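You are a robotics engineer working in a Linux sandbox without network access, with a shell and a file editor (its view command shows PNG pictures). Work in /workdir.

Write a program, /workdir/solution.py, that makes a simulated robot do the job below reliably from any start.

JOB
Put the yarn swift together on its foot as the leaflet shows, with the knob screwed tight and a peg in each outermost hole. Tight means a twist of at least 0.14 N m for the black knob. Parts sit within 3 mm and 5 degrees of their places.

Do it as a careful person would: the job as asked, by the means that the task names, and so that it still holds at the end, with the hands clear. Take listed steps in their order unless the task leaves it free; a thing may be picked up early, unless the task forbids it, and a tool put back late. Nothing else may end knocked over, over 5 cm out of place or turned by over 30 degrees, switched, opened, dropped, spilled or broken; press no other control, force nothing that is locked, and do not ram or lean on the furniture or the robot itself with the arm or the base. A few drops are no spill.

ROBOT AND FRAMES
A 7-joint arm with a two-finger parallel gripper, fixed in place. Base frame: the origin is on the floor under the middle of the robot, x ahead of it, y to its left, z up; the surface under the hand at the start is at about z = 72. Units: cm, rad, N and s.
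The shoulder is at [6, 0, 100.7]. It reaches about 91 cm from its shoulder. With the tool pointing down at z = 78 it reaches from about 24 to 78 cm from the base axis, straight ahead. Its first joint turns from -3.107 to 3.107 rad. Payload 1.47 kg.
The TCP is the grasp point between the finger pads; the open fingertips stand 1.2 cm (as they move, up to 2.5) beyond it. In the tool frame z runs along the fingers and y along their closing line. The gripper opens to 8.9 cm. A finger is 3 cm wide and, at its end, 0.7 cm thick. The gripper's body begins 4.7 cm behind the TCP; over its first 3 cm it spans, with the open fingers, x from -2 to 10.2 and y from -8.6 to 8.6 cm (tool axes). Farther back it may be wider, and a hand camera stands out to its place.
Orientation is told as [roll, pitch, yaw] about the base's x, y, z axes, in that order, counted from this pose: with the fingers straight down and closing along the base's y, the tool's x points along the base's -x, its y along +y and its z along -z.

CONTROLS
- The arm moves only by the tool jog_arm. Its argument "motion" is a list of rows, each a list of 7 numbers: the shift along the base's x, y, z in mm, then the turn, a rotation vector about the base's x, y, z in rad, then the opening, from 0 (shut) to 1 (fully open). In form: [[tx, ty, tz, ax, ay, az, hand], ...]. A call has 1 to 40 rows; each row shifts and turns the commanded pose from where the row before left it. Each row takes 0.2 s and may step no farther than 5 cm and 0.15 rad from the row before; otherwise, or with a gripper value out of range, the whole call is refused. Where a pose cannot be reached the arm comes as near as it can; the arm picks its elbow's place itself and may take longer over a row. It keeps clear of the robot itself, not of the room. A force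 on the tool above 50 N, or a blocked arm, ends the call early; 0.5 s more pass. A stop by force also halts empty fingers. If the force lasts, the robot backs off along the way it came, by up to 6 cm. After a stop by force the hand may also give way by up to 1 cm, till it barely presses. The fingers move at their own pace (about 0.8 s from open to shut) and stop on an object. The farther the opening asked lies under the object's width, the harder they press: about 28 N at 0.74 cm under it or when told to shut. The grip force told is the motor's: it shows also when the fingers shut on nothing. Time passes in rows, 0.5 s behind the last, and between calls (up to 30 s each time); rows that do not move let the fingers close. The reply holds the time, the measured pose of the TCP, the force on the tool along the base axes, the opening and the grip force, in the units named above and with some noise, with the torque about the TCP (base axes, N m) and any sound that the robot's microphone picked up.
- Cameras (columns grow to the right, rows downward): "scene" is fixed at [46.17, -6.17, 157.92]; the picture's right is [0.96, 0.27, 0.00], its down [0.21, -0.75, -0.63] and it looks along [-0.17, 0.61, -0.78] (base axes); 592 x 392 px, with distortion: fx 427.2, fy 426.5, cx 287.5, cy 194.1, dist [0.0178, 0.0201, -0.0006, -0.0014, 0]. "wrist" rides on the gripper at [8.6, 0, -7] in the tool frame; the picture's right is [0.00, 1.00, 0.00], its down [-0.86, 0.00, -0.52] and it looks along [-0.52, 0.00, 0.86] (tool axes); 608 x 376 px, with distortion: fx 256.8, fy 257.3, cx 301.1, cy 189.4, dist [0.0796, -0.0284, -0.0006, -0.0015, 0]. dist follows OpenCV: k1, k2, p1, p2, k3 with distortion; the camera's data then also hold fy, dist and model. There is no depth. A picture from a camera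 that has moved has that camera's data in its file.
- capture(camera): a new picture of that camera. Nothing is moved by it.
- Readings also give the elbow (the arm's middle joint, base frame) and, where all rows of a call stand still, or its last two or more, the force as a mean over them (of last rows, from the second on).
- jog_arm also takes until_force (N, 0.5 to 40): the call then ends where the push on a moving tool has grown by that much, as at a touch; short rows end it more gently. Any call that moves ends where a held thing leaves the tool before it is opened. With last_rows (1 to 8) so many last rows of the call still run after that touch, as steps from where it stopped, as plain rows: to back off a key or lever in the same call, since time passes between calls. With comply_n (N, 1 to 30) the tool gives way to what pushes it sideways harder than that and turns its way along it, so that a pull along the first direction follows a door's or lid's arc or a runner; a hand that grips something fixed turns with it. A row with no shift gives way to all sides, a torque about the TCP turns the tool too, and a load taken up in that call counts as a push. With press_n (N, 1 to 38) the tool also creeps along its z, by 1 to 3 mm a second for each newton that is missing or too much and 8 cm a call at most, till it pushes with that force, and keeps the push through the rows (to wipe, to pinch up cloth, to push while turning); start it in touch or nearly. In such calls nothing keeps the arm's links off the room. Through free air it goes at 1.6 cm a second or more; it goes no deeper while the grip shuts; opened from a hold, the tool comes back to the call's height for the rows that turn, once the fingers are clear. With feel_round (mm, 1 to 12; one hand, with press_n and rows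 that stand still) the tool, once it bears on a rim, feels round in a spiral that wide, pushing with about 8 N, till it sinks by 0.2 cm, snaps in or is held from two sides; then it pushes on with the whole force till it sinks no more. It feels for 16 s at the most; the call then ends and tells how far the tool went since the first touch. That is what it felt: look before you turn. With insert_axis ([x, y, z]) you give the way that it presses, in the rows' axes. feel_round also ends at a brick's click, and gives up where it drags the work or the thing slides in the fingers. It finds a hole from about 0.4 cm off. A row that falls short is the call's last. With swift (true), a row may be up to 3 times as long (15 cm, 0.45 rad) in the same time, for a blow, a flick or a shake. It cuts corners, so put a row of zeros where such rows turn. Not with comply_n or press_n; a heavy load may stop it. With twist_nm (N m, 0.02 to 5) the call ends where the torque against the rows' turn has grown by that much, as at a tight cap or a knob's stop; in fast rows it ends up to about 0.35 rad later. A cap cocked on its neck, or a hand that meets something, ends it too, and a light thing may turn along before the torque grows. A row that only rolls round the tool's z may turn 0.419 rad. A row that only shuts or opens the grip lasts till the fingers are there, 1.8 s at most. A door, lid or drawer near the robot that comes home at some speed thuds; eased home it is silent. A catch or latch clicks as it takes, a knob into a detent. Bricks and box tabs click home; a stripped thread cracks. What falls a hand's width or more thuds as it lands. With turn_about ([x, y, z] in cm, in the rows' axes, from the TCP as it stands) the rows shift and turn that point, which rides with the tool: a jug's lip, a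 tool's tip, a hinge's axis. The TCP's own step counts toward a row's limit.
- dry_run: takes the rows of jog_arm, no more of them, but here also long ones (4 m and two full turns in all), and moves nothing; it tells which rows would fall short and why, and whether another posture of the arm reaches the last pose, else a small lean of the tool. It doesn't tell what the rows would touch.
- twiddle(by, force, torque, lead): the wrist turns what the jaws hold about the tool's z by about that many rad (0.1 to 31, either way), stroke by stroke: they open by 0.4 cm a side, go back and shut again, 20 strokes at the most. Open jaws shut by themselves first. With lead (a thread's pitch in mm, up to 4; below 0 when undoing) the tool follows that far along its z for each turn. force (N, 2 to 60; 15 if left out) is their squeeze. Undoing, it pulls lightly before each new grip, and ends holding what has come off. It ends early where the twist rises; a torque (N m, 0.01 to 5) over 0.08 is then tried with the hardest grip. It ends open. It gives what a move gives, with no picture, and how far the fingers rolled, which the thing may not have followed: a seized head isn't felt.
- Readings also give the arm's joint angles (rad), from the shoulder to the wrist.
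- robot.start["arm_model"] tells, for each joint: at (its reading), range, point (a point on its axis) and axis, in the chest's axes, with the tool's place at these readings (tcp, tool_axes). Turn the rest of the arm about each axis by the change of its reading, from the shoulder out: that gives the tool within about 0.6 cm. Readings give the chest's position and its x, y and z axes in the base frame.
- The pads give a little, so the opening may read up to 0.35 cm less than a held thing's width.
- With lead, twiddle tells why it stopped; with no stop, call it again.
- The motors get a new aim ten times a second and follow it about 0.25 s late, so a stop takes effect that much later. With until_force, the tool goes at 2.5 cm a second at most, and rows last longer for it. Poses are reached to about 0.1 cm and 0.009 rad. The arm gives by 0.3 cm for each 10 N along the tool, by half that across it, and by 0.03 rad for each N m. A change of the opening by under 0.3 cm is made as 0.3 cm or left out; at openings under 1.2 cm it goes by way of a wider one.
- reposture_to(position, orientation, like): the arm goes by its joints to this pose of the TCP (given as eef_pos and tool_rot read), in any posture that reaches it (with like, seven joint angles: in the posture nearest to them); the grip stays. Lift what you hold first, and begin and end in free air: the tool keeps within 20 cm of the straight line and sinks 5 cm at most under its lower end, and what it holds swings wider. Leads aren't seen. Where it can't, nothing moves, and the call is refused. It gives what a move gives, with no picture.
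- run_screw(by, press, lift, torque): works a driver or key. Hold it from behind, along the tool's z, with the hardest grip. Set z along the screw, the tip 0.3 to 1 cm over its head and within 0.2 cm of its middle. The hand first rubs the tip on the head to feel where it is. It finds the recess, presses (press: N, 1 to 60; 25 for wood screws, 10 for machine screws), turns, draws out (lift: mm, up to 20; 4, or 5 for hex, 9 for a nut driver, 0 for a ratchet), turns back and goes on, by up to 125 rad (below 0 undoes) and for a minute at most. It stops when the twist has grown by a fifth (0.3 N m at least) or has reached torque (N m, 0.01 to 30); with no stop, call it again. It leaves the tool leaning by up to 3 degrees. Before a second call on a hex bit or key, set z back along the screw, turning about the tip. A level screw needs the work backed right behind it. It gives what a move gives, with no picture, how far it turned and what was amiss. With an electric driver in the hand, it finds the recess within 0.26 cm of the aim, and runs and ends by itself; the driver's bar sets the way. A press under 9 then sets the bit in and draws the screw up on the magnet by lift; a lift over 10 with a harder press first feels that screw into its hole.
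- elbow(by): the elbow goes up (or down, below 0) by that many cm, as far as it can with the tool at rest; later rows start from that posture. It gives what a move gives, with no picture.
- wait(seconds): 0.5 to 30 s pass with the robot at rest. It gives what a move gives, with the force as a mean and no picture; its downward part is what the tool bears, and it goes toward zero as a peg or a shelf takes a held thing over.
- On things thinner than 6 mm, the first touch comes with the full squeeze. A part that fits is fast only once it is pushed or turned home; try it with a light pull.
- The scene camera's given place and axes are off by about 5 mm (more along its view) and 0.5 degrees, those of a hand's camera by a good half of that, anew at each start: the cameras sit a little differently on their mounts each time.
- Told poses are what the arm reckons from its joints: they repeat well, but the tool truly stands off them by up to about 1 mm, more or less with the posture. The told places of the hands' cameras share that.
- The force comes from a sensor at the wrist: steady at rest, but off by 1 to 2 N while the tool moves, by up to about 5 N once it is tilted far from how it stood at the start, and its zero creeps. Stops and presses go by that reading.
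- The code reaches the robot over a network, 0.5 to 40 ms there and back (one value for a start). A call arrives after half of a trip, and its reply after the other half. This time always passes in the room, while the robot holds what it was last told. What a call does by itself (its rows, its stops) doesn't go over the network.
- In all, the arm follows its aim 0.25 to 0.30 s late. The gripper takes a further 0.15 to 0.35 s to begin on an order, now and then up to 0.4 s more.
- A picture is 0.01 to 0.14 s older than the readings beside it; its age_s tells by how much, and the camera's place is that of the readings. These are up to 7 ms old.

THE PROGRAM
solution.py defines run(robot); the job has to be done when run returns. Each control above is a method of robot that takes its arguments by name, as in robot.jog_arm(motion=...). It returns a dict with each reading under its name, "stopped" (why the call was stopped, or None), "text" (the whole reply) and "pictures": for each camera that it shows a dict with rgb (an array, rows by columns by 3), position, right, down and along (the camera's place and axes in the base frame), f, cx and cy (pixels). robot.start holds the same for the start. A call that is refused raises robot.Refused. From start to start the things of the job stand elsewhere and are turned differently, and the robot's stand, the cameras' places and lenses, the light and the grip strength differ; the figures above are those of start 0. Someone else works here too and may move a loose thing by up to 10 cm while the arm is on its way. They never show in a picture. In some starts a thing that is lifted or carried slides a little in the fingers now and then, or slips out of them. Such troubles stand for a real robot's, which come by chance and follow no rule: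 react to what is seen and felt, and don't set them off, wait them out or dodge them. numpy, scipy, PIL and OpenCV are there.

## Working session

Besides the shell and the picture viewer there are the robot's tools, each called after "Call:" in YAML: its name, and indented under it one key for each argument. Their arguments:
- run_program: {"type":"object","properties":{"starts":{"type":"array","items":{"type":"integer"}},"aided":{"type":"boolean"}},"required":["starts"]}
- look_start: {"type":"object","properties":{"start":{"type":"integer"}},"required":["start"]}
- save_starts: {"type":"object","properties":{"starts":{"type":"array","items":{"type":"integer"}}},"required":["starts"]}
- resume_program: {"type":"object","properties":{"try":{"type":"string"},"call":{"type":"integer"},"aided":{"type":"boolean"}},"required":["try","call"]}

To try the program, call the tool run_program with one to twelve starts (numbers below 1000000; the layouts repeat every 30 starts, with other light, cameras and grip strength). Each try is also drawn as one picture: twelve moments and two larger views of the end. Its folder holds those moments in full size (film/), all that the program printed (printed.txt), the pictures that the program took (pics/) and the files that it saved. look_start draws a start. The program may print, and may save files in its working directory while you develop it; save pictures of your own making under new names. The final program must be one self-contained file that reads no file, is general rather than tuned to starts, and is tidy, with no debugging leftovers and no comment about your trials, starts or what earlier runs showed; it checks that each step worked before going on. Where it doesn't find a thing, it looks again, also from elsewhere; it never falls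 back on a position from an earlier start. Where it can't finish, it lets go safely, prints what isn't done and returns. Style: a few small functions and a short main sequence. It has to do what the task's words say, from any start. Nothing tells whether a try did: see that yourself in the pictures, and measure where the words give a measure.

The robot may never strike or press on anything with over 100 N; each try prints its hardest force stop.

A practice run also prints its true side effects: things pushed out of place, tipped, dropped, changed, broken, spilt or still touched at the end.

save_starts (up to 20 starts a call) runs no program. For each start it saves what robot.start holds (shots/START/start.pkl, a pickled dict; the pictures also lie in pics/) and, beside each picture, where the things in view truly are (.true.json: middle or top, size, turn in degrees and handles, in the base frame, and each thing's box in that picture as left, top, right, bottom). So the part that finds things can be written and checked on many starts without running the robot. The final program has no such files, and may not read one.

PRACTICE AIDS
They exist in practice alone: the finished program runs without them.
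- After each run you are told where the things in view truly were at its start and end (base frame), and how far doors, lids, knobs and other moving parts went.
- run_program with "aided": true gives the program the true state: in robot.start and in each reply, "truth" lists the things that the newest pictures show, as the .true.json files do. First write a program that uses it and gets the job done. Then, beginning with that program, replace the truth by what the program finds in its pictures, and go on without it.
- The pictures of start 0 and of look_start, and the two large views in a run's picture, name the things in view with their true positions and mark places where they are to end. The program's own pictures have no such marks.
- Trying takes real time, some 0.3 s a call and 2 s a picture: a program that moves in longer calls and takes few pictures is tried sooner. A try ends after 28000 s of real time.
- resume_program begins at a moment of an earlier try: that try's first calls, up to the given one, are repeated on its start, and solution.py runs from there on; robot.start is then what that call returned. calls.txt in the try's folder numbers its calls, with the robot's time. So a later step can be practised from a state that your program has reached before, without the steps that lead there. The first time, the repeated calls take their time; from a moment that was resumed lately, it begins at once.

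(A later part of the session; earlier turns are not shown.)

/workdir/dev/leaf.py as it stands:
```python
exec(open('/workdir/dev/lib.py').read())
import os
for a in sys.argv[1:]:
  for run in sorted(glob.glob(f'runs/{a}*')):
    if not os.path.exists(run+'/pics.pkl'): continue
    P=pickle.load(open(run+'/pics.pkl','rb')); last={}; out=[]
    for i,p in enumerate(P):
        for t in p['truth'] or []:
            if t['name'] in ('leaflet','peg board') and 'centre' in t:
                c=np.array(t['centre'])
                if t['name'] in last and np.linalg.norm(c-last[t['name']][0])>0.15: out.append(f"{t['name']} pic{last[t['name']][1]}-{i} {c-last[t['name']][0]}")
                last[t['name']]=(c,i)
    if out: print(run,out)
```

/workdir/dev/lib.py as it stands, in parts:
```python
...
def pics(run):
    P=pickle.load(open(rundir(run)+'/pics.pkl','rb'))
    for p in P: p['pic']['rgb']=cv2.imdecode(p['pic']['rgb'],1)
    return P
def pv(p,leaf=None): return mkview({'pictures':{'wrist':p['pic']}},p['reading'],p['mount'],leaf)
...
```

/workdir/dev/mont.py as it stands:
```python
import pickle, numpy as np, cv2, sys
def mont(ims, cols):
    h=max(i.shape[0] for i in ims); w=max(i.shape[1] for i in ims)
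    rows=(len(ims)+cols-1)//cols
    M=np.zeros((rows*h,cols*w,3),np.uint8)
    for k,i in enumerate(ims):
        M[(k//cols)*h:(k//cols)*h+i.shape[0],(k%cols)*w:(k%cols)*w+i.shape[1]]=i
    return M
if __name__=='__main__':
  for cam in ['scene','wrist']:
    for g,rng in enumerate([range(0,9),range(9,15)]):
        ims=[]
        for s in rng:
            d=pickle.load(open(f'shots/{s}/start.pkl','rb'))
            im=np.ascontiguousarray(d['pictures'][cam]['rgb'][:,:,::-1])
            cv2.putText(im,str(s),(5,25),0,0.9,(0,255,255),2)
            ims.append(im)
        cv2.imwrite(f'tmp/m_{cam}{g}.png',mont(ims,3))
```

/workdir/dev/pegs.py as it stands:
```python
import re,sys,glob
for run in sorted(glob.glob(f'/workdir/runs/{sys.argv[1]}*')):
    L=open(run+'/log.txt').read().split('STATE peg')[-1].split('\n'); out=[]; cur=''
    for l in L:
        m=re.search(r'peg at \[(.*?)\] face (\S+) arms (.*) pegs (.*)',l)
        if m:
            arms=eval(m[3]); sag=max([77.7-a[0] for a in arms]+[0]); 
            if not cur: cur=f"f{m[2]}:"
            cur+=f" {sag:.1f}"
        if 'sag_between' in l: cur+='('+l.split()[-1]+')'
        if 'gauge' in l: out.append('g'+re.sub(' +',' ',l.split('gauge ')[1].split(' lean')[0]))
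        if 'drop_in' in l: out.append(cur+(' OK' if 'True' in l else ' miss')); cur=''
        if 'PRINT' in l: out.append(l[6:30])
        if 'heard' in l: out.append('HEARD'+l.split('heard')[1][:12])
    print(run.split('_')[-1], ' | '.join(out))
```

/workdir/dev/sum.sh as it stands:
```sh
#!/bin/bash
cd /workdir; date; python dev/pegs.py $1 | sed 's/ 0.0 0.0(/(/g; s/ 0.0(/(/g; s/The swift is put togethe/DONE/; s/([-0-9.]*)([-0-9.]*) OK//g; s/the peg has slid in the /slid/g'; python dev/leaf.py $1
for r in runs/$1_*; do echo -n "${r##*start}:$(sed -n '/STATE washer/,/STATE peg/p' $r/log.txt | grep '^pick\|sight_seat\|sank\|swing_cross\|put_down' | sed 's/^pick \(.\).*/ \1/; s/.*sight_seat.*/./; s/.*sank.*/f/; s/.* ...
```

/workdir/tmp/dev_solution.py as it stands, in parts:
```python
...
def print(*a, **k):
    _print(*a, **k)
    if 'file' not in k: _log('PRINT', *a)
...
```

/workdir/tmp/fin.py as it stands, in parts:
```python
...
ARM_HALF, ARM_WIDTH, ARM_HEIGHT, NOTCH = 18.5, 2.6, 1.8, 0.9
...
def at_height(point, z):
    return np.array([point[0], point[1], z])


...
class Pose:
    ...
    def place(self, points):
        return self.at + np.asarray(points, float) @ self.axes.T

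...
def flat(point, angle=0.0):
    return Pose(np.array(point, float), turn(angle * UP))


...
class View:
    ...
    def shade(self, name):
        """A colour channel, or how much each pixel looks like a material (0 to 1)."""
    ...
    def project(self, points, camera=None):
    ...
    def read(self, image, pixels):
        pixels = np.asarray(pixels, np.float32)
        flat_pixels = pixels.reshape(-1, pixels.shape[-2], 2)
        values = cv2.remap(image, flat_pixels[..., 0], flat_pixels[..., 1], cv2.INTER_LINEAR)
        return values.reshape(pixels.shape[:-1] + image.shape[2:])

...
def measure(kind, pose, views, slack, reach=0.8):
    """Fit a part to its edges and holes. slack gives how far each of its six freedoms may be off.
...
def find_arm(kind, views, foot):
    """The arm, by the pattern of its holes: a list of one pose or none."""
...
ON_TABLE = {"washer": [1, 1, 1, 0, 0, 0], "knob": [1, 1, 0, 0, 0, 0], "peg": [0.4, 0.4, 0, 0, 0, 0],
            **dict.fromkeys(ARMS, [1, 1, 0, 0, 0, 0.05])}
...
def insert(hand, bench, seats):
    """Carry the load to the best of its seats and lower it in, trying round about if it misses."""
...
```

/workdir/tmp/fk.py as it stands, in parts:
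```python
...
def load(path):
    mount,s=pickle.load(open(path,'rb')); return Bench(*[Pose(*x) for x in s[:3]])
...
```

Call:
run_program:
  starts: [330,331,332,333,335,336,308,339,310,311,312,313]
  aided: true

```text
start 330: the program ran to its end; ended at 746 s after 279 calls; force stops 0; side effects: none; picture: runs/113_start330/film.png
truly, at the start (base frame, cm): brass washer middle [39.5, 27.6, 73.4], turned -49.0 degrees; dark swift arm middle [20.6, 54.2, 72.9], turned -18.0 degrees; pale swift arm middle [19.4, 80.5, 72.9], turned -40.0 degrees; swift peg middle [53.5, 37.2, 77.5], turned -49.0 degrees; swift peg middle [51.0, 40.1, 77.5], turned -49.0 degrees; swift peg middle [50.6, 34.7, 77.5], turned -49.0 degrees; swift peg middle [48.1, 37.6, 77.5], turned -49.0 degrees; black knob middle [24.1, 33.7, 73.0], turned 82.0 degrees; peg board middle [42.9, 30.5, 73.0], turned -49.0 degrees
truly, at the end (base frame, cm): dark swift arm middle [30.8, 47.8, 78.6], turned -75.0 degrees; pale swift arm middle [30.8, 47.7, 78.6], turned 15.0 degrees; swift peg middle [15.1, 43.7, 83.0], turned 85.0 degrees; swift peg middle [46.5, 51.9, 83.0], turned 17.0 degrees; swift peg middle [26.7, 63.4, 83.0], turned -74.0 degrees; swift peg middle [35.0, 32.1, 83.0], turned -75.0 degrees; black knob middle [30.8, 47.7, 80.6], turned -19.0 degrees; peg board middle [42.9, 30.5, 73.0], turned -49.0 degrees; leaflet middle [53.8, 63.0, 85.3], turned -43.0 degrees; light switch rocker middle [67.6, 64.7, 119.3], turned to 7.0 degrees (shut -7.0, open 7.0)
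truly, parts that move: light switch rocker turns from -7 (shut) to 7 (open) degrees: 7 at the start, 7 to 7 on the way, 7 at the end
The swift is put together.

start 331: the program ran to its end; ended at 915 s after 357 calls; force stops 0; side effects: none; picture: runs/113_start331/film.png
truly, at the start (base frame, cm): brass washer middle [50.3, 30.5, 73.4], turned -45.0 degrees; dark swift arm middle [28.9, 68.6, 72.9], turned -46.0 degrees; pale swift arm middle [27.6, 78.0, 72.9], turned -47.0 degrees; swift peg middle [63.6, 41.1, 77.5], turned -45.0 degrees; swift peg middle [60.9, 43.8, 77.5], turned -45.0 degrees; swift peg middle [60.9, 38.4, 77.5], turned -45.0 degrees; swift peg middle [58.2, 41.1, 77.5], turned -45.0 degrees; black knob middle [45.2, 42.7, 73.0], turned 135.0 degrees; peg board middle [53.4, 33.7, 73.0], turned -45.0 degrees
truly, at the end (base frame, cm): dark swift arm middle [41.4, 51.3, 78.6], turned 15.0 degrees; pale swift arm middle [41.4, 51.3, 78.6], turned -75.0 degrees; swift peg middle [57.1, 55.5, 83.0], turned -2.0 degrees; swift peg middle [37.2, 67.0, 83.0], turned -49.0 degrees; swift peg middle [25.8, 47.1, 83.0], turned 24.0 degrees; swift peg middle [45.6, 35.7, 83.0], turned 1.0 degrees; black knob middle [41.4, 51.3, 80.6], turned 75.0 degrees; peg board middle [53.4, 33.7, 73.0], turned -45.0 degrees; leaflet middle [64.4, 67.2, 85.3], turned -45.0 degrees
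the peg has slid in the fingers; looking again
the peg has slid in the fingers; looking again
The swift is put together.

start 332: the program ran to its end; ended at 727 s after 279 calls; force stops 0; side effects: none; picture: runs/113_start332/film.png
truly, at the start (base frame, cm): brass washer middle [48.3, 31.1, 73.4], turned -51.0 degrees; dark swift arm middle [22.7, 63.1, 72.9], turned -48.0 degrees; pale swift arm middle [19.6, 71.3, 72.9], turned -47.0 degrees; swift peg middle [62.5, 40.3, 77.5], turned -51.0 degrees; swift peg middle [60.1, 43.2, 77.5], turned -51.0 degrees; swift peg middle [59.6, 37.9, 77.5], turned -51.0 degrees; swift peg middle [57.2, 40.8, 77.5], turned -51.0 degrees; black knob middle [38.1, 60.8, 73.0], turned 179.0 degrees; peg board middle [51.7, 33.9, 73.0], turned -51.0 degrees
truly, at the end (base frame, cm): dark swift arm middle [37.8, 47.8, 78.6], turned 22.0 degrees; pale swift arm middle [37.8, 47.7, 78.6], turned -69.0 degrees; swift peg middle [31.8, 62.8, 83.0], turned -109.0 degrees; swift peg middle [52.9, 53.7, 83.0], turned 11.0 degrees; swift peg middle [43.7, 32.7, 83.0], turned 1.0 degrees; swift peg middle [22.7, 41.8, 83.0], turned 20.0 degrees; black knob middle [37.8, 47.7, 80.6], turned -141.0 degrees; peg board middle [51.8, 33.9, 73.0], turned -51.0 degrees; leaflet middle [60.0, 63.3, 85.3], turned -42.0 degrees; light switch rocker middle [74.6, 64.7, 119.3], turned to 7.0 degrees (shut -7.0, open 7.0)
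truly, parts that move: light switch rocker turns from -7 (shut) to 7 (open) degrees: 7 at the start, 7 to 7 on the way, 7 at the end
The swift is put together.

start 333: the program ran to its end; ended at 708 s after 275 calls; force stops 0; side effects: none; picture: runs/113_start333/film.png
truly, at the start (base frame, cm): brass washer middle [56.1, 21.0, 73.4], turned -35.0 degrees; dark swift arm middle [41.2, 59.3, 72.9], turned -46.0 degrees; pale swift arm middle [30.3, 60.2, 72.9], turned -45.0 degrees; swift peg middle [67.5, 33.6, 77.5], turned -35.0 degrees; swift peg middle [64.4, 35.9, 77.5], turned -35.0 degrees; swift peg middle [65.3, 30.6, 77.5], turned -35.0 degrees; swift peg middle [62.2, 32.8, 77.5], turned -35.0 degrees; black knob middle [33.6, 36.2, 73.0], turned -106.0 degrees
truly, at the end (base frame, cm): dark swift arm middle [48.5, 37.1, 78.6], turned -61.0 degrees; pale swift arm middle [48.5, 37.1, 78.6], turned 29.0 degrees; swift peg middle [62.6, 45.1, 83.0], turned 15.0 degrees; swift peg middle [34.3, 29.2, 83.0], turned 105.0 degrees; swift peg middle [40.6, 51.2, 83.0], turned -16.0 degrees; swift peg middle [56.4, 22.9, 83.0], turned -47.0 degrees; black knob middle [48.4, 37.1, 80.6], turned -166.0 degrees; peg board middle [58.7, 24.7, 73.0], turned -35.0 degrees; leaflet middle [72.1, 52.7, 85.3], turned -45.0 degrees
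The swift is put together.

start 335: the program ran to its end; ended at 775 s after 293 calls; force stops 0; side effects: none; picture: runs/113_start335/film.png
truly, at the start (base frame, cm): brass washer middle [50.0, 30.3, 73.4], turned -52.0 degrees; dark swift arm middle [30.5, 63.8, 72.9], turned -48.0 degrees; pale swift arm middle [29.6, 73.3, 72.9], turned -46.0 degrees; swift peg middle [64.4, 39.3, 77.5], turned -52.0 degrees; swift peg middle [62.1, 42.3, 77.5], turned -52.0 degrees; swift peg middle [61.5, 36.9, 77.5], turned -52.0 degrees; swift peg middle [59.1, 39.9, 77.5], turned -52.0 degrees; black knob middle [29.7, 52.1, 73.0], turned -130.0 degrees
truly, at the end (base frame, cm): dark swift arm middle [44.9, 47.8, 78.6], turned 8.0 degrees; pale swift arm middle [44.9, 47.7, 78.6], turned -82.0 degrees; swift peg middle [61.0, 49.9, 83.0], turned 6.0 degrees; swift peg middle [28.8, 45.6, 83.0], turned 76.0 degrees; swift peg middle [42.7, 63.9, 83.0], turned -65.0 degrees; swift peg middle [47.0, 31.7, 83.0], turned -85.0 degrees; black knob middle [44.9, 47.7, 80.6], turned -173.0 degrees; peg board middle [53.5, 33.1, 73.0], turned -52.0 degrees; leaflet middle [67.8, 63.5, 85.3], turned -45.0 degrees
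a part slipped out of the fingers; looking again
The swift is put together.

start 336: the program ran to its end; ended at 817 s after 310 calls; force stops 0; side effects: none; picture: runs/113_start336/film.png
truly, at the start (base frame, cm): brass washer middle [47.7, 22.3, 73.4], turned -36.0 degrees; dark swift arm middle [25.3, 56.4, 72.9], turned -45.0 degrees; pale swift arm middle [23.8, 64.3, 72.9], turned -42.0 degrees; swift peg middle [59.2, 34.9, 77.5], turned -36.0 degrees; swift peg middle [56.1, 37.1, 77.5], turned -36.0 degrees; swift peg middle [56.9, 31.8, 77.5], turned -36.0 degrees; swift peg middle [53.9, 34.0, 77.5], turned -36.0 degrees; black knob middle [39.5, 31.2, 73.0], turned -159.0 degrees; peg board middle [50.3, 26.0, 73.0], turned -36.0 degrees
truly, at the end (base frame, cm): dark swift arm middle [37.9, 40.7, 78.6], turned 45.0 degrees; pale swift arm middle [37.9, 40.7, 78.6], turned -44.0 degrees; swift peg middle [26.4, 52.1, 83.0], turned 30.0 degrees; swift peg middle [49.3, 29.2, 83.0], turned -31.0 degrees; swift peg middle [49.2, 52.3, 83.0], turned -20.0 degrees; swift peg middle [26.6, 29.0, 83.0], turned 59.0 degrees; black knob middle [37.8, 40.7, 80.6], turned -54.0 degrees; peg board middle [50.3, 26.0, 73.0], turned -36.0 degrees; leaflet middle [60.3, 56.5, 85.3], turned -42.0 degrees; light switch rocker middle [74.6, 57.7, 119.3], turned to 7.0 degrees (shut -7.0, open 7.0)
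truly, parts that move: light switch rocker turns from -7 (shut) to 7 (open) degrees: 7 at the start, 7 to 7 on the way, 7 at the end
a part slipped out of the fingers; looking again
the knob has moved; looking again
The swift is put together.

start 308: the program ran to its end; ended at 716 s after 272 calls; force stops 0; side effects: none; picture: runs/113_start308/film.png
truly, at the start (base frame, cm): brass washer middle [50.9, 26.5, 73.4], turned -47.0 degrees; dark swift arm middle [32.3, 43.2, 72.9], turned -156.0 degrees; pale swift arm middle [22.2, 63.7, 72.9], turned -44.0 degrees; swift peg middle [64.5, 36.7, 77.5], turned -47.0 degrees; swift peg middle [61.9, 39.5, 77.5], turned -47.0 degrees; swift peg middle [61.7, 34.1, 77.5], turned -47.0 degrees; swift peg middle [59.1, 36.9, 77.5], turned -47.0 degrees; black knob middle [46.3, 18.4, 73.4], turned -5.0 degrees
truly, at the end (base frame, cm): dark swift arm middle [41.4, 44.2, 78.6], turned 23.0 degrees; pale swift arm middle [41.4, 44.1, 78.6], turned -67.0 degrees; swift peg middle [56.3, 50.4, 83.0], turned 26.0 degrees; swift peg middle [26.4, 37.9, 83.0], turned 97.0 degrees; swift peg middle [35.1, 59.1, 83.0], turned -113.0 degrees; swift peg middle [47.7, 29.2, 83.0], turned -53.0 degrees; black knob middle [41.4, 44.2, 80.6], turned 28.0 degrees; peg board middle [54.2, 29.6, 73.0], turned -47.0 degrees; leaflet middle [62.4, 59.7, 85.3], turned -48.0 degrees; light switch rocker middle [78.2, 61.2, 119.3], turned to 7.0 degrees (shut -7.0, open 7.0)
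truly, parts that move: light switch rocker turns from -7 (shut) to 7 (open) degrees: 7 at the start, 7 to 7 on the way, 7 at the end
The swift is put together.

start 339: the program ran to its end; ended at 857 s after 325 calls; force stops 0; side effects: none; picture: runs/113_start339/film.png
truly, at the start (base frame, cm): brass washer middle [37.9, 22.7, 73.4], turned -52.0 degrees; dark swift arm middle [17.9, 56.6, 72.9], turned -46.0 degrees; pale swift arm middle [21.8, 71.6, 72.9], turned 125.0 degrees; swift peg middle [52.4, 31.6, 77.5], turned -52.0 degrees; swift peg middle [50.1, 34.6, 77.5], turned -52.0 degrees; swift peg middle [49.4, 29.3, 77.5], turned -52.0 degrees; swift peg middle [47.1, 32.3, 77.5], turned -52.0 degrees; black knob middle [35.2, 50.1, 73.0], turned 72.0 degrees; peg board middle [41.5, 25.5, 73.0], turned -52.0 degrees; leaflet middle [53.2, 57.3, 85.3], turned -46.0 degrees
truly, at the end (base frame, cm): dark swift arm middle [30.8, 40.6, 78.6], turned 8.0 degrees; pale swift arm middle [30.8, 40.6, 78.6], turned 98.0 degrees; swift peg middle [46.8, 43.0, 83.0], turned 17.0 degrees; swift peg middle [14.8, 38.3, 83.0], turned -63.0 degrees; swift peg middle [28.4, 56.7, 83.0], turned -124.0 degrees; swift peg middle [33.1, 24.5, 83.0], turned -91.0 degrees; black knob middle [30.8, 40.7, 80.6], turned 110.0 degrees; peg board middle [41.5, 25.5, 73.0], turned -52.0 degrees; leaflet middle [53.2, 57.3, 85.3], turned -46.0 degrees
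a part slipped out of the fingers; looking again
the peg has slid in the fingers; looking again
The swift is put together.

start 310: the program ran to its end; ended at 123 s after 47 calls; force stops 0; side effects: none; picture: runs/113_start310/film.png
truly, at the start (base frame, cm): brass washer middle [58.9, 16.4, 73.4], turned -42.0 degrees; dark swift arm middle [36.4, 55.1, 72.9], turned -43.0 degrees; pale swift arm middle [29.4, 60.1, 72.9], turned -53.0 degrees; swift peg middle [71.6, 27.6, 77.5], turned -42.0 degrees; swift peg middle [68.8, 30.2, 77.5], turned -42.0 degrees; swift peg middle [69.1, 24.8, 77.5], turned -42.0 degrees; swift peg middle [66.3, 27.4, 77.5], turned -42.0 degrees; black knob middle [54.9, 44.6, 73.0], turned 6.0 degrees
truly, at the end (base frame, cm): brass washer middle [58.9, 16.4, 73.4], turned -42.0 degrees; dark swift arm middle [36.4, 55.1, 72.9], turned -43.0 degrees; pale swift arm middle [29.4, 60.1, 72.9], turned -53.0 degrees; swift peg middle [71.6, 27.6, 77.5], turned -42.0 degrees; swift peg middle [68.8, 30.2, 77.5], turned -42.0 degrees; swift peg middle [69.1, 24.8, 77.5], turned -42.0 degrees; swift peg middle [66.3, 27.4, 77.5], turned -42.0 degrees; black knob middle [54.9, 44.6, 73.0], turned 6.0 degrees; peg board middle [61.9, 19.8, 73.0], turned -42.0 degrees; leaflet middle [70.9, 53.4, 85.3], turned -47.0 degrees
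Not done: washer, dark, pale, knob, peg (not found: pale)

start 311: the program ran to its end; ended at 718 s after 284 calls; force stops 0; side effects: none; picture: runs/113_start311/film.png
truly, at the start (base frame, cm): brass washer middle [39.2, 28.6, 73.4], turned -46.0 degrees; dark swift arm middle [21.6, 65.2, 72.9], turned -46.0 degrees; pale swift arm middle [18.8, 71.3, 72.9], turned -47.0 degrees; swift peg middle [52.8, 38.9, 77.5], turned -46.0 degrees; swift peg middle [50.1, 41.6, 77.5], turned -46.0 degrees; swift peg middle [50.0, 36.3, 77.5], turned -46.0 degrees; swift peg middle [47.4, 39.0, 77.5], turned -46.0 degrees; black knob middle [27.8, 58.4, 73.0], turned -156.0 degrees; peg board middle [42.5, 31.7, 73.0], turned -46.0 degrees; leaflet middle [57.1, 59.2, 85.3], turned -45.0 degrees
truly, at the end (base frame, cm): dark swift arm middle [34.3, 44.2, 78.6], turned 44.0 degrees; pale swift arm middle [34.3, 44.2, 78.6], turned -46.0 degrees; swift peg middle [23.0, 55.9, 83.0], turned 28.0 degrees; swift peg middle [45.5, 32.5, 83.0], turned -41.0 degrees; swift peg middle [45.9, 55.5, 83.0], turned -21.0 degrees; swift peg middle [22.6, 33.0, 83.0], turned 49.0 degrees; black knob middle [34.3, 44.2, 80.6], turned -151.0 degrees; peg board middle [42.5, 31.7, 73.0], turned -46.0 degrees; leaflet middle [57.1, 59.2, 85.3], turned -45.0 degrees
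The swift is put together.

start 312: the program ran to its end; ended at 826 s after 314 calls; force stops 0; side effects: none; picture: runs/113_start312/film.png
truly, at the start (base frame, cm): brass washer middle [44.4, 31.4, 73.4], turned -56.0 degrees; dark swift arm middle [27.9, 68.3, 72.9], turned -46.0 degrees; pale swift arm middle [29.6, 80.0, 72.9], turned 130.0 degrees; swift peg middle [59.5, 39.2, 77.5], turned -56.0 degrees; swift peg middle [57.4, 42.3, 77.5], turned -56.0 degrees; swift peg middle [56.4, 37.1, 77.5], turned -56.0 degrees; swift peg middle [54.2, 40.2, 77.5], turned -56.0 degrees; black knob middle [49.0, 34.4, 73.4], turned 39.0 degrees; peg board middle [48.1, 33.9, 73.0], turned -56.0 degrees; leaflet middle [59.5, 60.6, 85.3], turned -46.0 degrees
truly, at the end (base frame, cm): dark swift arm middle [37.8, 47.7, 78.6], turned 8.0 degrees; pale swift arm middle [37.8, 47.7, 78.6], turned 97.0 degrees; swift peg middle [53.9, 49.8, 83.0], turned -9.0 degrees; swift peg middle [21.8, 45.7, 83.0], turned -69.0 degrees; swift peg middle [39.9, 31.6, 83.0], turned -90.0 degrees; swift peg middle [35.6, 63.7, 83.0], turned -68.0 degrees; black knob middle [37.8, 47.7, 80.6], turned -73.0 degrees; peg board middle [48.1, 33.9, 73.0], turned -56.0 degrees; leaflet middle [59.5, 60.6, 85.3], turned -46.0 degrees
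the peg has slid in the fingers; looking again
the peg has slid in the fingers; looking again
The swift is put together.

start 313: the program ran to its end; ended at 760 s after 295 calls; force stops 0; side effects: none; picture: runs/113_start313/film.png
truly, at the start (base frame, cm): brass washer middle [42.1, 16.8, 73.4], turned -39.0 degrees; dark swift arm middle [24.7, 46.8, 72.9], turned -46.0 degrees; pale swift arm middle [23.4, 57.6, 72.9], turned 148.0 degrees; swift peg middle [54.3, 28.7, 77.5], turned -39.0 degrees; swift peg middle [51.3, 31.1, 77.5], turned -39.0 degrees; swift peg middle [51.9, 25.7, 77.5], turned -39.0 degrees; swift peg middle [48.9, 28.1, 77.5], turned -39.0 degrees; black knob middle [37.3, 45.7, 73.0], turned -128.0 degrees; peg board middle [45.0, 20.3, 73.0], turned -39.0 degrees; leaflet middle [61.0, 47.7, 85.3], turned -46.0 degrees
truly, at the end (base frame, cm): dark swift arm middle [37.8, 33.6, 78.6], turned 30.0 degrees; pale swift arm middle [37.9, 33.6, 78.6], turned 120.0 degrees; swift peg middle [29.8, 47.7, 83.0], turned 11.0 degrees; swift peg middle [45.9, 19.5, 83.0], turned -40.0 degrees; swift peg middle [23.9, 25.5, 83.0], turned 40.0 degrees; swift peg middle [52.0, 41.7, 83.0], turned 31.0 degrees; black knob middle [37.8, 33.6, 80.6], turned -118.0 degrees; peg board middle [44.9, 20.3, 73.0], turned -39.0 degrees; leaflet middle [61.0, 47.7, 85.3], turned -46.0 degrees; light switch rocker middle [74.6, 50.6, 119.3], turned to 7.0 degrees (shut -7.0, open 7.0)
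truly, parts that move: light switch rocker turns from -7 (shut) to 7 (open) degrees: 7 at the start, 7 to 7 on the way, 7 at the end
the peg has slid in the fingers; looking again
The swift is put together.
```

```bash
cd /workdir && cat tmp/src_098/*.py > solution.py; dev/sum.sh 113
```

```text
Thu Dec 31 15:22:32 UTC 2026
start308 f-90:(-0.00) | f90:(-0.04) | f-90:(0.01) | f80:(0.07) | DONE
start310 Not done: washer, dark, 
start311 f70:(-0.06) | f-90:(-0.00) | f-90:(0.02) | f90:(0.08) | DONE
start312 slid | f-80:(0.07) | f90: 0.1(0.04) | slid | f-90:(0.05) | f80:(-0.01) | DONE
start313 slid | f90:(0.06) | f-90:(-0.04) | f-90:(-0.01) | f90:(0.04) | DONE
start330 f-90:(0.06) | f89:(0.03) | f-90:(0.04) | f90:(-0.00) | DONE
start331 slid | f-70:(0.01) | f90:(0.06) | f-90:(0.03) | slid | f70:(0.01) | DONE
start332 f-90:(-0.02) | f90:(0.03) | f-90:(0.02) | f80:(0.07) 0.1 | DONE
start333 f-90:(0.03) | f90:(0.05) | f-90:(0.01) | f50:(0.00) | DONE
start335 f-70:(0.04) | f90:(0.02) | f-90:(0.05) | f80:(-0.01) | DONE
start336 f70:(-0.01) | f-90:(-0.01) | f-90:(0.05) | f90:(-0.01) | DONE
start339 slid | f-90:(-0.02) | f90:(0.01) | f-90:(0.01) | f90: 0.0 0.1(-0.09) | DONE
308: w. d.f p. k. | 310: | 311: w. d..f p.f k. | 312: w.f d. p.f k. | 313: w. d. p. k. | 330: w.. d. p. k. | 331: w. kP d. p. k. | 332: w. d.f p. k. | 333: w.f d. p. k. | 335: w w.f d.f p. k. | 336: w.. d d.. p.f k k.f | 339: w.f d d.f p. k. | 
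```

```bash
cd /workdir; cut -c1-200 runs/113_start310/log.txt | grep -v 'sight peg' | head -60; ls runs/113_start310/pics | head -8; cat dev/surveys.py | head -50
```

```text
  [1] reposture_to t=3.5 [49.02, 36.97, 105.98] F [-0.1, -0.2, -0.1] w 8.88    
  [3] pic 0 [32.89, 49.64, 106.02] [0.003, -0.002, -0.862]
  [5] pic 1 [48.61, 40.57, 106.0] [0.002, 0.122, -2.433]
  [7] pic 2 [58.4, 21.31, 106.0] [-0.002, 0.006, 2.281]
    measure foot [48.34 37.05 72.  ] ang 0.0 tilt 0.0 moved [-0.16  0.55  0.  ] share 0.88 views 3 
  [9] pic 3 [33.54, 49.65, 92.96] [0.005, -0.004, 2.641]
  [11] pic 4 [33.48, 49.87, 93.03] [-0.004, 0.0, -2.078]
  [13] pic 5 [33.52, 49.75, 93.01] [0.0, 0.0, -0.506]
    calibrate (array([ 0.23,  0.07,  0.25,  0.  , -0.  , -0.  ]), np.float64(0.17667774259096794))
    measure foot [48.46 37.07 72.  ] ang 0.0 tilt 0.0 moved [0.12 0.02 0.  ] share 0.81 views 6 
survey
  [16] pic 6 [31.66, 48.64, 105.97] [-0.002, 0.0, -0.798]
  [18] pic 7 [47.76, 40.61, 106.01] [0.0, 0.122, -2.377]
  [20] pic 8 [58.86, 22.16, 106.02] [0.003, -0.002, 2.348]
    sight washer [58.92 16.35 73.25]  [ 0.02 -0.05  0.1 ] ;
    sight dark [36.43 55.02 72.  ]  [ 0.03 -0.08  0.  ] ;
    sight pale
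    sight knob [54.97 44.52 72.  ]  [ 0.07 -0.08  0.  ] ;
  [23] pic 9 [28.14, 35.1, 94.99] [-0.002, 0.0, -0.094]
  [27] pic 10 [45.74, 39.33, 106.02] [-0.005, 0.121, -1.677]
  [30] pic 11 [61.54, 29.9, 94.93] [0.002, 0.0, 3.046]
    sight washer [58.93 16.34 73.24]  [ 0.03 -0.06  0.09] ;
    sight dark [36.4  55.02 72.  ]  [-0.   -0.08  0.  ] ;
    sight pale
    sight knob [55.03 44.49 72.  ]  [ 0.13 -0.11  0.  ] ;
  [34] pic 12 [40.66, 52.94, 94.95] [0.0, -0.005, -1.498]
  [37] pic 13 [50.28, 40.26, 106.0] [0.002, 0.124, -3.072]
  [40] pic 14 [46.66, 18.89, 94.86] [0.0, 0.002, 1.639]
    sight washer [58.93 16.33 73.21]  [ 0.03 -0.07  0.06] ;
    sight dark [36.43 55.01 72.  ]  [ 0.03 -0.09  0.  ] ;
    sight pale
    sight knob [54.95 44.53 72.  ]  [ 0.05 -0.07  0.  ] ;
  [43] pic 15 [28.81, 43.02, 106.08] [-0.003, -0.001, -0.504]
  [45] pic 16 [46.77, 40.21, 105.93] [0.0, 0.115, -2.073]
  [47] pic 17 [62.84, 25.81, 105.96] [0.003, 0.0, 2.644]
    sight washer [58.91 16.32 73.26]  [ 0.01 -0.08  0.11] ;
    sight dark [36.41 54.98 72.  ]  [ 0.01 -0.12  0.  ] ;
    sight pale
    sight knob [55.   44.47 72.  ]  [ 0.1  -0.13  0.  ] ;
PRINT Not done: washer, dark, pale, knob, peg (not found: pale)
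real 118 cpu 24 calls 47 pics 18
000_scene.json
000_scene.png
000_wrist.json
000_wrist.png
004_wrist.json
004_wrist.png
006_wrist.json
006_wrist.png
"""Iterate over overview triples with truth: (name, bench, loose true pegs)"""
import sys; sys.path.insert(0,'dev')
import lib
from lib import *
import os
def surveys(pattern, only_pegs=False):
    for d in sorted(sum((glob.glob('runs/'+p) for p in pattern.split(',')),[])):
        if not os.path.exists(d+'/state_peg.pkl') or not os.path.exists(d+'/pics.pkl'): continue
        P=pickle.load(open(d+'/pics.pkl','rb'))
        mount,s=pickle.load(open(d+'/state_peg.pkl','rb'))[:2]
        ov=[p['reading']['gripper_width']>8.5 and p['reading']['eef_pos'][2]>94 and p['load'] is None and np.any(p['mount']) for p in P]
        i=0
        while i+2<len(P):
            if not(all(ov[i:i+3]) and abs(P[i+1]['reading']['tool_rot'][1]-.12)<.02 and P[i]['truth']): i+=1; continue
            T=[]
            for p in P[max(i-0,0):i+3]:
                for t in p['truth']:
                    if 'centre' in t and not any(u['name']==t['name'] and np.linalg.norm(np.subtract(u['centre'],t['centre']))<.7 for u in T): T.append(t)
            yield_=(d[5:],i,P[i]['n'],s,T,P[i:i+3]); i+=3
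            yield yield_
def bench_of(s,T,P):
    b=Bench(*[Pose(*x) for x in s[:3]])
    arms=[t for t in T if 'swift arm' in t['name'] and t['centre'][2]>78]
    for t in arms:
        if 'dark' in t['name']: b.cross=flat(b.cross.at,np.radians(t['yaw']+90))
    b.fitted=[Part(k,seats_at(k,0*UP)[0]) for k in ARMS if any(k in t['name'] for t in arms)]
    loose=[]
    for t in T:
        if t['name']=='swift peg':
            c=np.array(t['centre'])
            if abs(c[2]-83)<.6 and t['tilt']<6 and abs(apart(c,b.foot.at)-16.2)<.8: b.fitted.append(Part('peg',flat(b.cross.local(at_height(c,78.0)))))
            elif c[2]>70: loose.append(t)
    b.views=[]
    for p in P:
        if p['pic']['rgb'].ndim<3: p['pic']['rgb']=cv2.imdecode(p['pic']['rgb'],1)
        v=pv(p,b.leaflet)
        for arm in of_kind(b.fitted,*ARMS): v.hide((b.cross@arm.pose).place(BAR[abs(BAR[:,0])==ARM_HALF]))
        b.views.append(v)
    return b,loose
def odd(t): return not(t['tilt']<4 and abs(t['centre'][2]-77.5)<.15)
```

```bash
cd /workdir && cat dev/lib.py | head -40; python - <<'E'
import pickle,cv2,numpy as np
P=pickle.load(open('/workdir/runs/113_start310/pics.pkl','rb'))
im=[cv2.imdecode(P[i]['pic']['rgb'],1)[...,::-1] for i in (6,7,9,12)]
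cv2.imwrite('/workdir/tmp/v310.png',np.vstack([np.hstack(im[:2]),np.hstack(im[2:])]))
E
```

```text
import glob, pickle, time, sys
exec(''.join(open(f).read() for f in sorted(glob.glob('/workdir/src/*.py'))))
sys.path.insert(0,'/workdir/dev')
from mont import mont
np.set_printoptions(suppress=True,linewidth=220,precision=2)
def tool_of(l): return Pose(np.array(l['eef_pos']),Rotation.from_euler('xyz',l['tool_rot']).as_matrix()@np.diag([-1.,1,-1]))
def mkview(r,l,mount=np.zeros(6),leaf=None):
    v=View(r['pictures']['wrist'],mount)
    for b in finger_boxes(l['gripper_width']): v.hide(tool_of(l).place(list(product(*b))))
    if leaf is not None: v.hide(leaflet_corners(leaf))
    return v
def rundir(a): return sorted(glob.glob(f'/workdir/runs/{a}*'))[-1] if not a.startswith('runs') else a
def pics(run):
    P=pickle.load(open(rundir(run)+'/pics.pkl','rb'))
    for p in P: p['pic']['rgb']=cv2.imdecode(p['pic']['rgb'],1)
    return P
def pv(p,leaf=None): return mkview({'pictures':{'wrist':p['pic']}},p['reading'],p['mount'],leaf)
def held(p): return tool_of(p['reading'])@Pose(*p['load'][1:])
def bgr(p,name='',draw=None):
    im=np.ascontiguousarray(p['pic']['rgb'][:,:,::-1])
    if draw: draw(im)
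    im=np.ascontiguousarray(im[::-1,::-1]); cv2.putText(im,str(name),(5,366),0,0.6,(0,255,255),1); return im
```

View /workdir/tmp/v310.png

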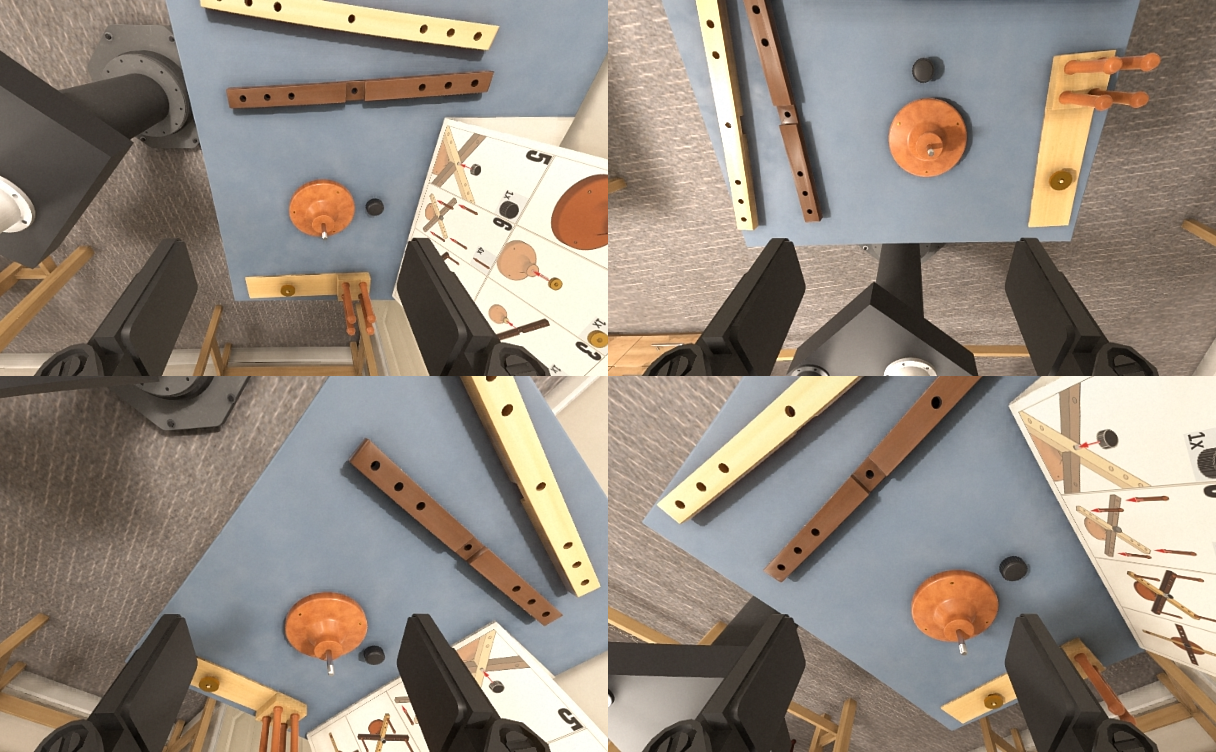

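```bash
cd /workdir && cat > tmp/p310.py <<'E'
import sys; sys.path.insert(0,'dev')
from lib import *
P=pics('113_start310')
foot=flat([48.46,37.07,72])
pale=flat([29.4,60.1,72],np.radians(-53+90)); dark=flat([36.4,55.1,72],np.radians(-43+90))
bar=np.array([[x,y,ARM_HEIGHT] for x in np.arange(-18,18.1,1.0) for y in (-0.8,0.8)])
for i in (0,1,2,3,4,5,6,7,8,9,10,12,13,15,16):
    v=pv(P[i])
    for n,a in (('pale',pale),('dark',dark)):
        px=v.project(a.place(bar)); s=v.read(v.seen,px)>.9
        if s.sum()>5: print(i,n,s.sum(),'rgb',np.median(v.read(v.rgb,px)[s],0),{k:round(float(np.median(v.read(v.shade(k),px)[s])),2) for k in ('warm','wood','yellow','red','timber','white','table')})
    if i in (0,6): print('table rgb',np.median(v.rgb[v.shade('table')>.9],0))
for k in (6,9,12,15):
    views=[pv(p) for p in P[k:k+3]]
    g=find_arm('pale',views,foot); print(k,[x.at for x in g],[measure('pale',x,views,ON_TABLE['pale'])[1] for x in g+[pale]])
E
python tmp/p310.py
```

```text
0 pale 63 rgb [254.27 223.22 154.71] {'warm': 0.58, 'wood': 0.62, 'yellow': 0.4, 'red': 0.18, 'timber': 1.0, 'white': 0.13, 'table': 0.0}
0 dark 74 rgb [134.88  88.11  58.56] {'warm': 0.86, 'wood': 0.01, 'yellow': 0.42, 'red': 0.45, 'timber': 1.0, 'white': 0.0, 'table': 0.0}
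table rgb [132.95 141.22 149.06]
1 pale 72 rgb [254.43 253.62 210.8 ] {'warm': 0.27, 'wood': 0.55, 'yellow': 0.22, 'red': 0.05, 'timber': 0.0, 'white': 1.0, 'table': 0.0}
1 dark 68 rgb [170.72 127.29 100.97] {'warm': 0.58, 'wood': 0.17, 'yellow': 0.27, 'red': 0.31, 'timber': 1.0, 'white': 0.0, 'table': 0.0}
2 pale 74 rgb [222.93 209.68 174.97] {'warm': 0.31, 'wood': 0.4, 'yellow': 0.2, 'red': 0.08, 'timber': 0.14, 'white': 0.85, 'table': 0.0}
2 dark 69 rgb [177.59 139.98 118.91] {'warm': 0.46, 'wood': 0.19, 'yellow': 0.21, 'red': 0.25, 'timber': 0.65, 'white': 0.0, 'table': 0.0}
3 pale 74 rgb [254.56 251.35 196.84] {'warm': 0.34, 'wood': 0.51, 'yellow': 0.29, 'red': 0.05, 'timber': 0.16, 'white': 1.0, 'table': 0.0}
3 dark 74 rgb [156.99 110.36  79.54] {'warm': 0.71, 'wood': 0.04, 'yellow': 0.33, 'red': 0.38, 'timber': 1.0, 'white': 0.0, 'table': 0.0}
4 pale 45 rgb [254.76 251.5  186.99] {'warm': 0.39, 'wood': 0.53, 'yellow': 0.33, 'red': 0.06, 'timber': 0.38, 'white': 1.0, 'table': 0.0}
4 dark 46 rgb [152.32 101.65  69.57] {'warm': 0.83, 'wood': 0.03, 'yellow': 0.4, 'red': 0.43, 'timber': 1.0, 'white': 0.0, 'table': 0.0}
5 pale 46 rgb [251.57 234.61 169.98] {'warm': 0.47, 'wood': 0.53, 'yellow': 0.36, 'red': 0.12, 'timber': 0.69, 'white': 0.85, 'table': 0.0}
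5 dark 74 rgb [143.81  94.49  62.98] {'warm': 0.87, 'wood': -0.0, 'yellow': 0.43, 'red': 0.44, 'timber': 1.0, 'white': 0.0, 'table': 0.0}
6 pale 63 rgb [254.53 240.12 174.98] {'warm': 0.46, 'wood': 0.53, 'yellow': 0.36, 'red': 0.11, 'timber': 0.64, 'white': 0.93, 'table': 0.0}
6 dark 74 rgb [147.21  97.52  64.78] {'warm': 0.86, 'wood': 0.0, 'yellow': 0.42, 'red': 0.44, 'timber': 1.0, 'white': 0.0, 'table': 0.0}
table rgb [146.99 155.   163.47]
7 pale 68 rgb [254.78 254.69 222.73] {'warm': 0.22, 'wood': 0.52, 'yellow': 0.18, 'red': 0.05, 'timber': 0.0, 'white': 1.0, 'table': 0.0}
7 dark 64 rgb [175.18 133.3  107.33] {'warm': 0.59, 'wood': 0.16, 'yellow': 0.27, 'red': 0.32, 'timber': 1.0, 'white': 0.0, 'table': 0.0}
8 pale 74 rgb [249.07 247.59 219.9 ] {'warm': 0.19, 'wood': 0.51, 'yellow': 0.15, 'red': 0.04, 'timber': 0.0, 'white': 1.0, 'table': 0.12}
8 dark 67 rgb [191.02 161.2  142.55] {'warm': 0.37, 'wood': 0.26, 'yellow': 0.16, 'red': 0.21, 'timber': 0.3, 'white': 0.04, 'table': 0.0}
9 pale 62 rgb [254.6  246.78 180.07] {'warm': 0.43, 'wood': 0.52, 'yellow': 0.35, 'red': 0.08, 'timber': 0.52, 'white': 1.0, 'table': 0.0}
9 dark 74 rgb [152.92 102.94  69.52] {'warm': 0.82, 'wood': 0.03, 'yellow': 0.4, 'red': 0.43, 'timber': 1.0, 'white': 0.0, 'table': 0.0}
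10 pale 26 rgb [240.01 229.53 177.55] {'warm': 0.38, 'wood': 0.57, 'yellow': 0.29, 'red': 0.09, 'timber': 0.32, 'white': 1.0, 'table': 0.0}
10 dark 39 rgb [143.56 101.9   76.66] {'warm': 0.68, 'wood': 0.08, 'yellow': 0.31, 'red': 0.37, 'timber': 1.0, 'white': 0.0, 'table': 0.0}
12 pale 46 rgb [254.36 241.29 180.21] {'warm': 0.42, 'wood': 0.55, 'yellow': 0.33, 'red': 0.1, 'timber': 0.49, 'white': 1.0, 'table': 0.0}
12 dark 61 rgb [147.72  98.4   65.97] {'warm': 0.83, 'wood': 0.03, 'yellow': 0.4, 'red': 0.43, 'timber': 1.0, 'white': 0.0, 'table': 0.0}
13 pale 66 rgb [254.55 254.2  219.78] {'warm': 0.23, 'wood': 0.53, 'yellow': 0.19, 'red': 0.04, 'timber': 0.0, 'white': 1.0, 'table': 0.0}
13 dark 74 rgb [176.28 141.65 115.07] {'warm': 0.49, 'wood': 0.18, 'yellow': 0.22, 'red': 0.27, 'timber': 0.75, 'white': 0.0, 'table': 0.0}
15 pale 55 rgb [254.66 247.63 181.2 ] {'warm': 0.43, 'wood': 0.5, 'yellow': 0.35, 'red': 0.08, 'timber': 0.51, 'white': 1.0, 'table': 0.0}
15 dark 74 rgb [151.08 100.15  67.44] {'warm': 0.86, 'wood': 0.0, 'yellow': 0.42, 'red': 0.44, 'timber': 1.0, 'white': 0.0, 'table': 0.0}
16 pale 51 rgb [254.63 254.29 207.67] {'warm': 0.28, 'wood': 0.57, 'yellow': 0.23, 'red': 0.05, 'timber': 0.0, 'white': 1.0, 'table': 0.0}
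16 dark 52 rgb [157.96 114.68  87.68] {'warm': 0.65, 'wood': 0.11, 'yellow': 0.3, 'red': 0.35, 'timber': 1.0, 'white': 0.0, 'table': 0.0}
6 [] [np.float64(0.7067545304777595)]
9 [] [np.float64(0.778969957081545)]
12 [] [np.float64(0.7041984732824428)]
15 [] [np.float64(0.7169042769857433)]
```

```bash
cd /workdir; cat > tmp/light.py <<'E'
import sys; sys.path.insert(0,'dev')
from lib import *
import os,re
from multiprocessing import Pool
bar=np.array([[x,y,ARM_HEIGHT] for x in np.arange(-18,18.1,1.0) for y in (-0.8,0.8)])
def one(d):
    try:
        P=pickle.load(open(d+'/pics.pkl','rb'))[:12]
        if not P or not P[0]['truth'] or 'calibrate' not in open(d+'/log.txt').read(): return None
        k=next(i for i,p in enumerate(P) if np.any(p['mount']))
    except Exception as e: return None
    P=P[:3]+P[k:k+3]
    T={t['name']:t for p in P for t in p['truth'] if 'centre' in t}
    txt=open(d+'/log.txt').read(); f=re.findall(r'measure foot \[(.*?)\].*views [679]',txt)
    if not f: return None
    pickle.dump((P,T,np.array(f[0].split(),float)),open('tmp/first/'+d.split('start')[1]+'.pkl','wb'))
    out=[]
    for p in P[3:]:
        p=dict(p,pic=dict(p['pic'],rgb=cv2.imdecode(p['pic']['rgb'],1))); v=pv(p); row=list(np.median(v.rgb[v.shade('table')>.9],0))
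        for n in ('pale','dark'):
            t=T[n+' swift arm']; a=flat(at_height(t['centre'],72),np.radians(t['yaw']+90)); px=v.project(a.place(bar)); s=v.read(v.seen,px)>.9
            row+=[float(np.median(v.read(im,px)[s])) if s.sum()>5 else np.nan for im in (v.rgb[...,0],v.shade('warm'),v.shade('wood'))]
        out.append(row)
    return d.split('start')[1],np.nanmedian(out,0)
os.makedirs('tmp/first',exist_ok=True)
ds={d.split('start')[1]:d for d in sorted(glob.glob('runs/*')) if os.path.exists(d+'/pics.pkl') and os.path.exists(d+'/log.txt') and 'calibrate' in open(d+'/log.txt').read() and int(d[5:8])>=40}
R=[r for r in Pool(6).map(one,list(ds.values())) if r]
A=np.array([r[1] for r in R]); print(len(R))
for k,n in enumerate('tR tG tB paleR palewarm palewood darkR darkwarm darkwood'.split()):
    o=np.argsort(A[:,k]); print(n,np.nanpercentile(A[:,k],[0,2,10,50,90,98,100]),[R[i][0] for i in o[:4]],[R[i][0] for i in o[-4:]])
pickle.dump(R,open('tmp/light.pkl','wb'))
E
nproc; python tmp/light.py 2>&1 | tail -12; ls shots | wc -l; ls shots | sort -n | tr '\n' ' '
```

```text
2
154
tR [ 68.77  71.54  83.69  99.47 118.6  129.63 146.99] ['114', '186', '339', '279'] ['75', '275', '131', '310']
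tG [ 77.87  80.12  94.37 109.64 130.79 142.84 155.  ] ['339', '159', '114', '186'] ['304', '41', '301', '310']
tB [ 83.45  89.52 101.19 117.71 141.49 156.77 163.3 ] ['339', '159', '114', '186'] ['301', '75', '41', '310']
paleR [165.61 172.56 191.61 223.39 249.95 254.52 254.62] ['186', '114', '72', '303'] ['120', '310', '304', '131']
palewarm [0.22 0.43 0.52 0.66 0.72 0.74 0.75] ['310', '275', '131', '217'] ['245', '180', '110', '330']
palewood [0.52 0.6  0.68 0.76 0.82 0.85 0.91] ['310', '275', '129', '131'] ['67', '159', '69', '78']
darkR [ 72.81  77.41  87.21 109.87 129.03 143.83 175.18] ['186', '224', '339', '114'] ['75', '41', '131', '310']
darkwarm [0.53 0.56 0.62 0.67 0.73 0.75 0.78] ['41', '191', '160', '131'] ['330', '279', '248', '76']
darkwood [-0.07 -0.04  0.    0.07  0.13  0.16  0.17] ['107', '110', '308', '253'] ['41', '126', '251', '191']
15
0 1 2 3 4 5 6 7 8 9 10 11 12 13 14 
```

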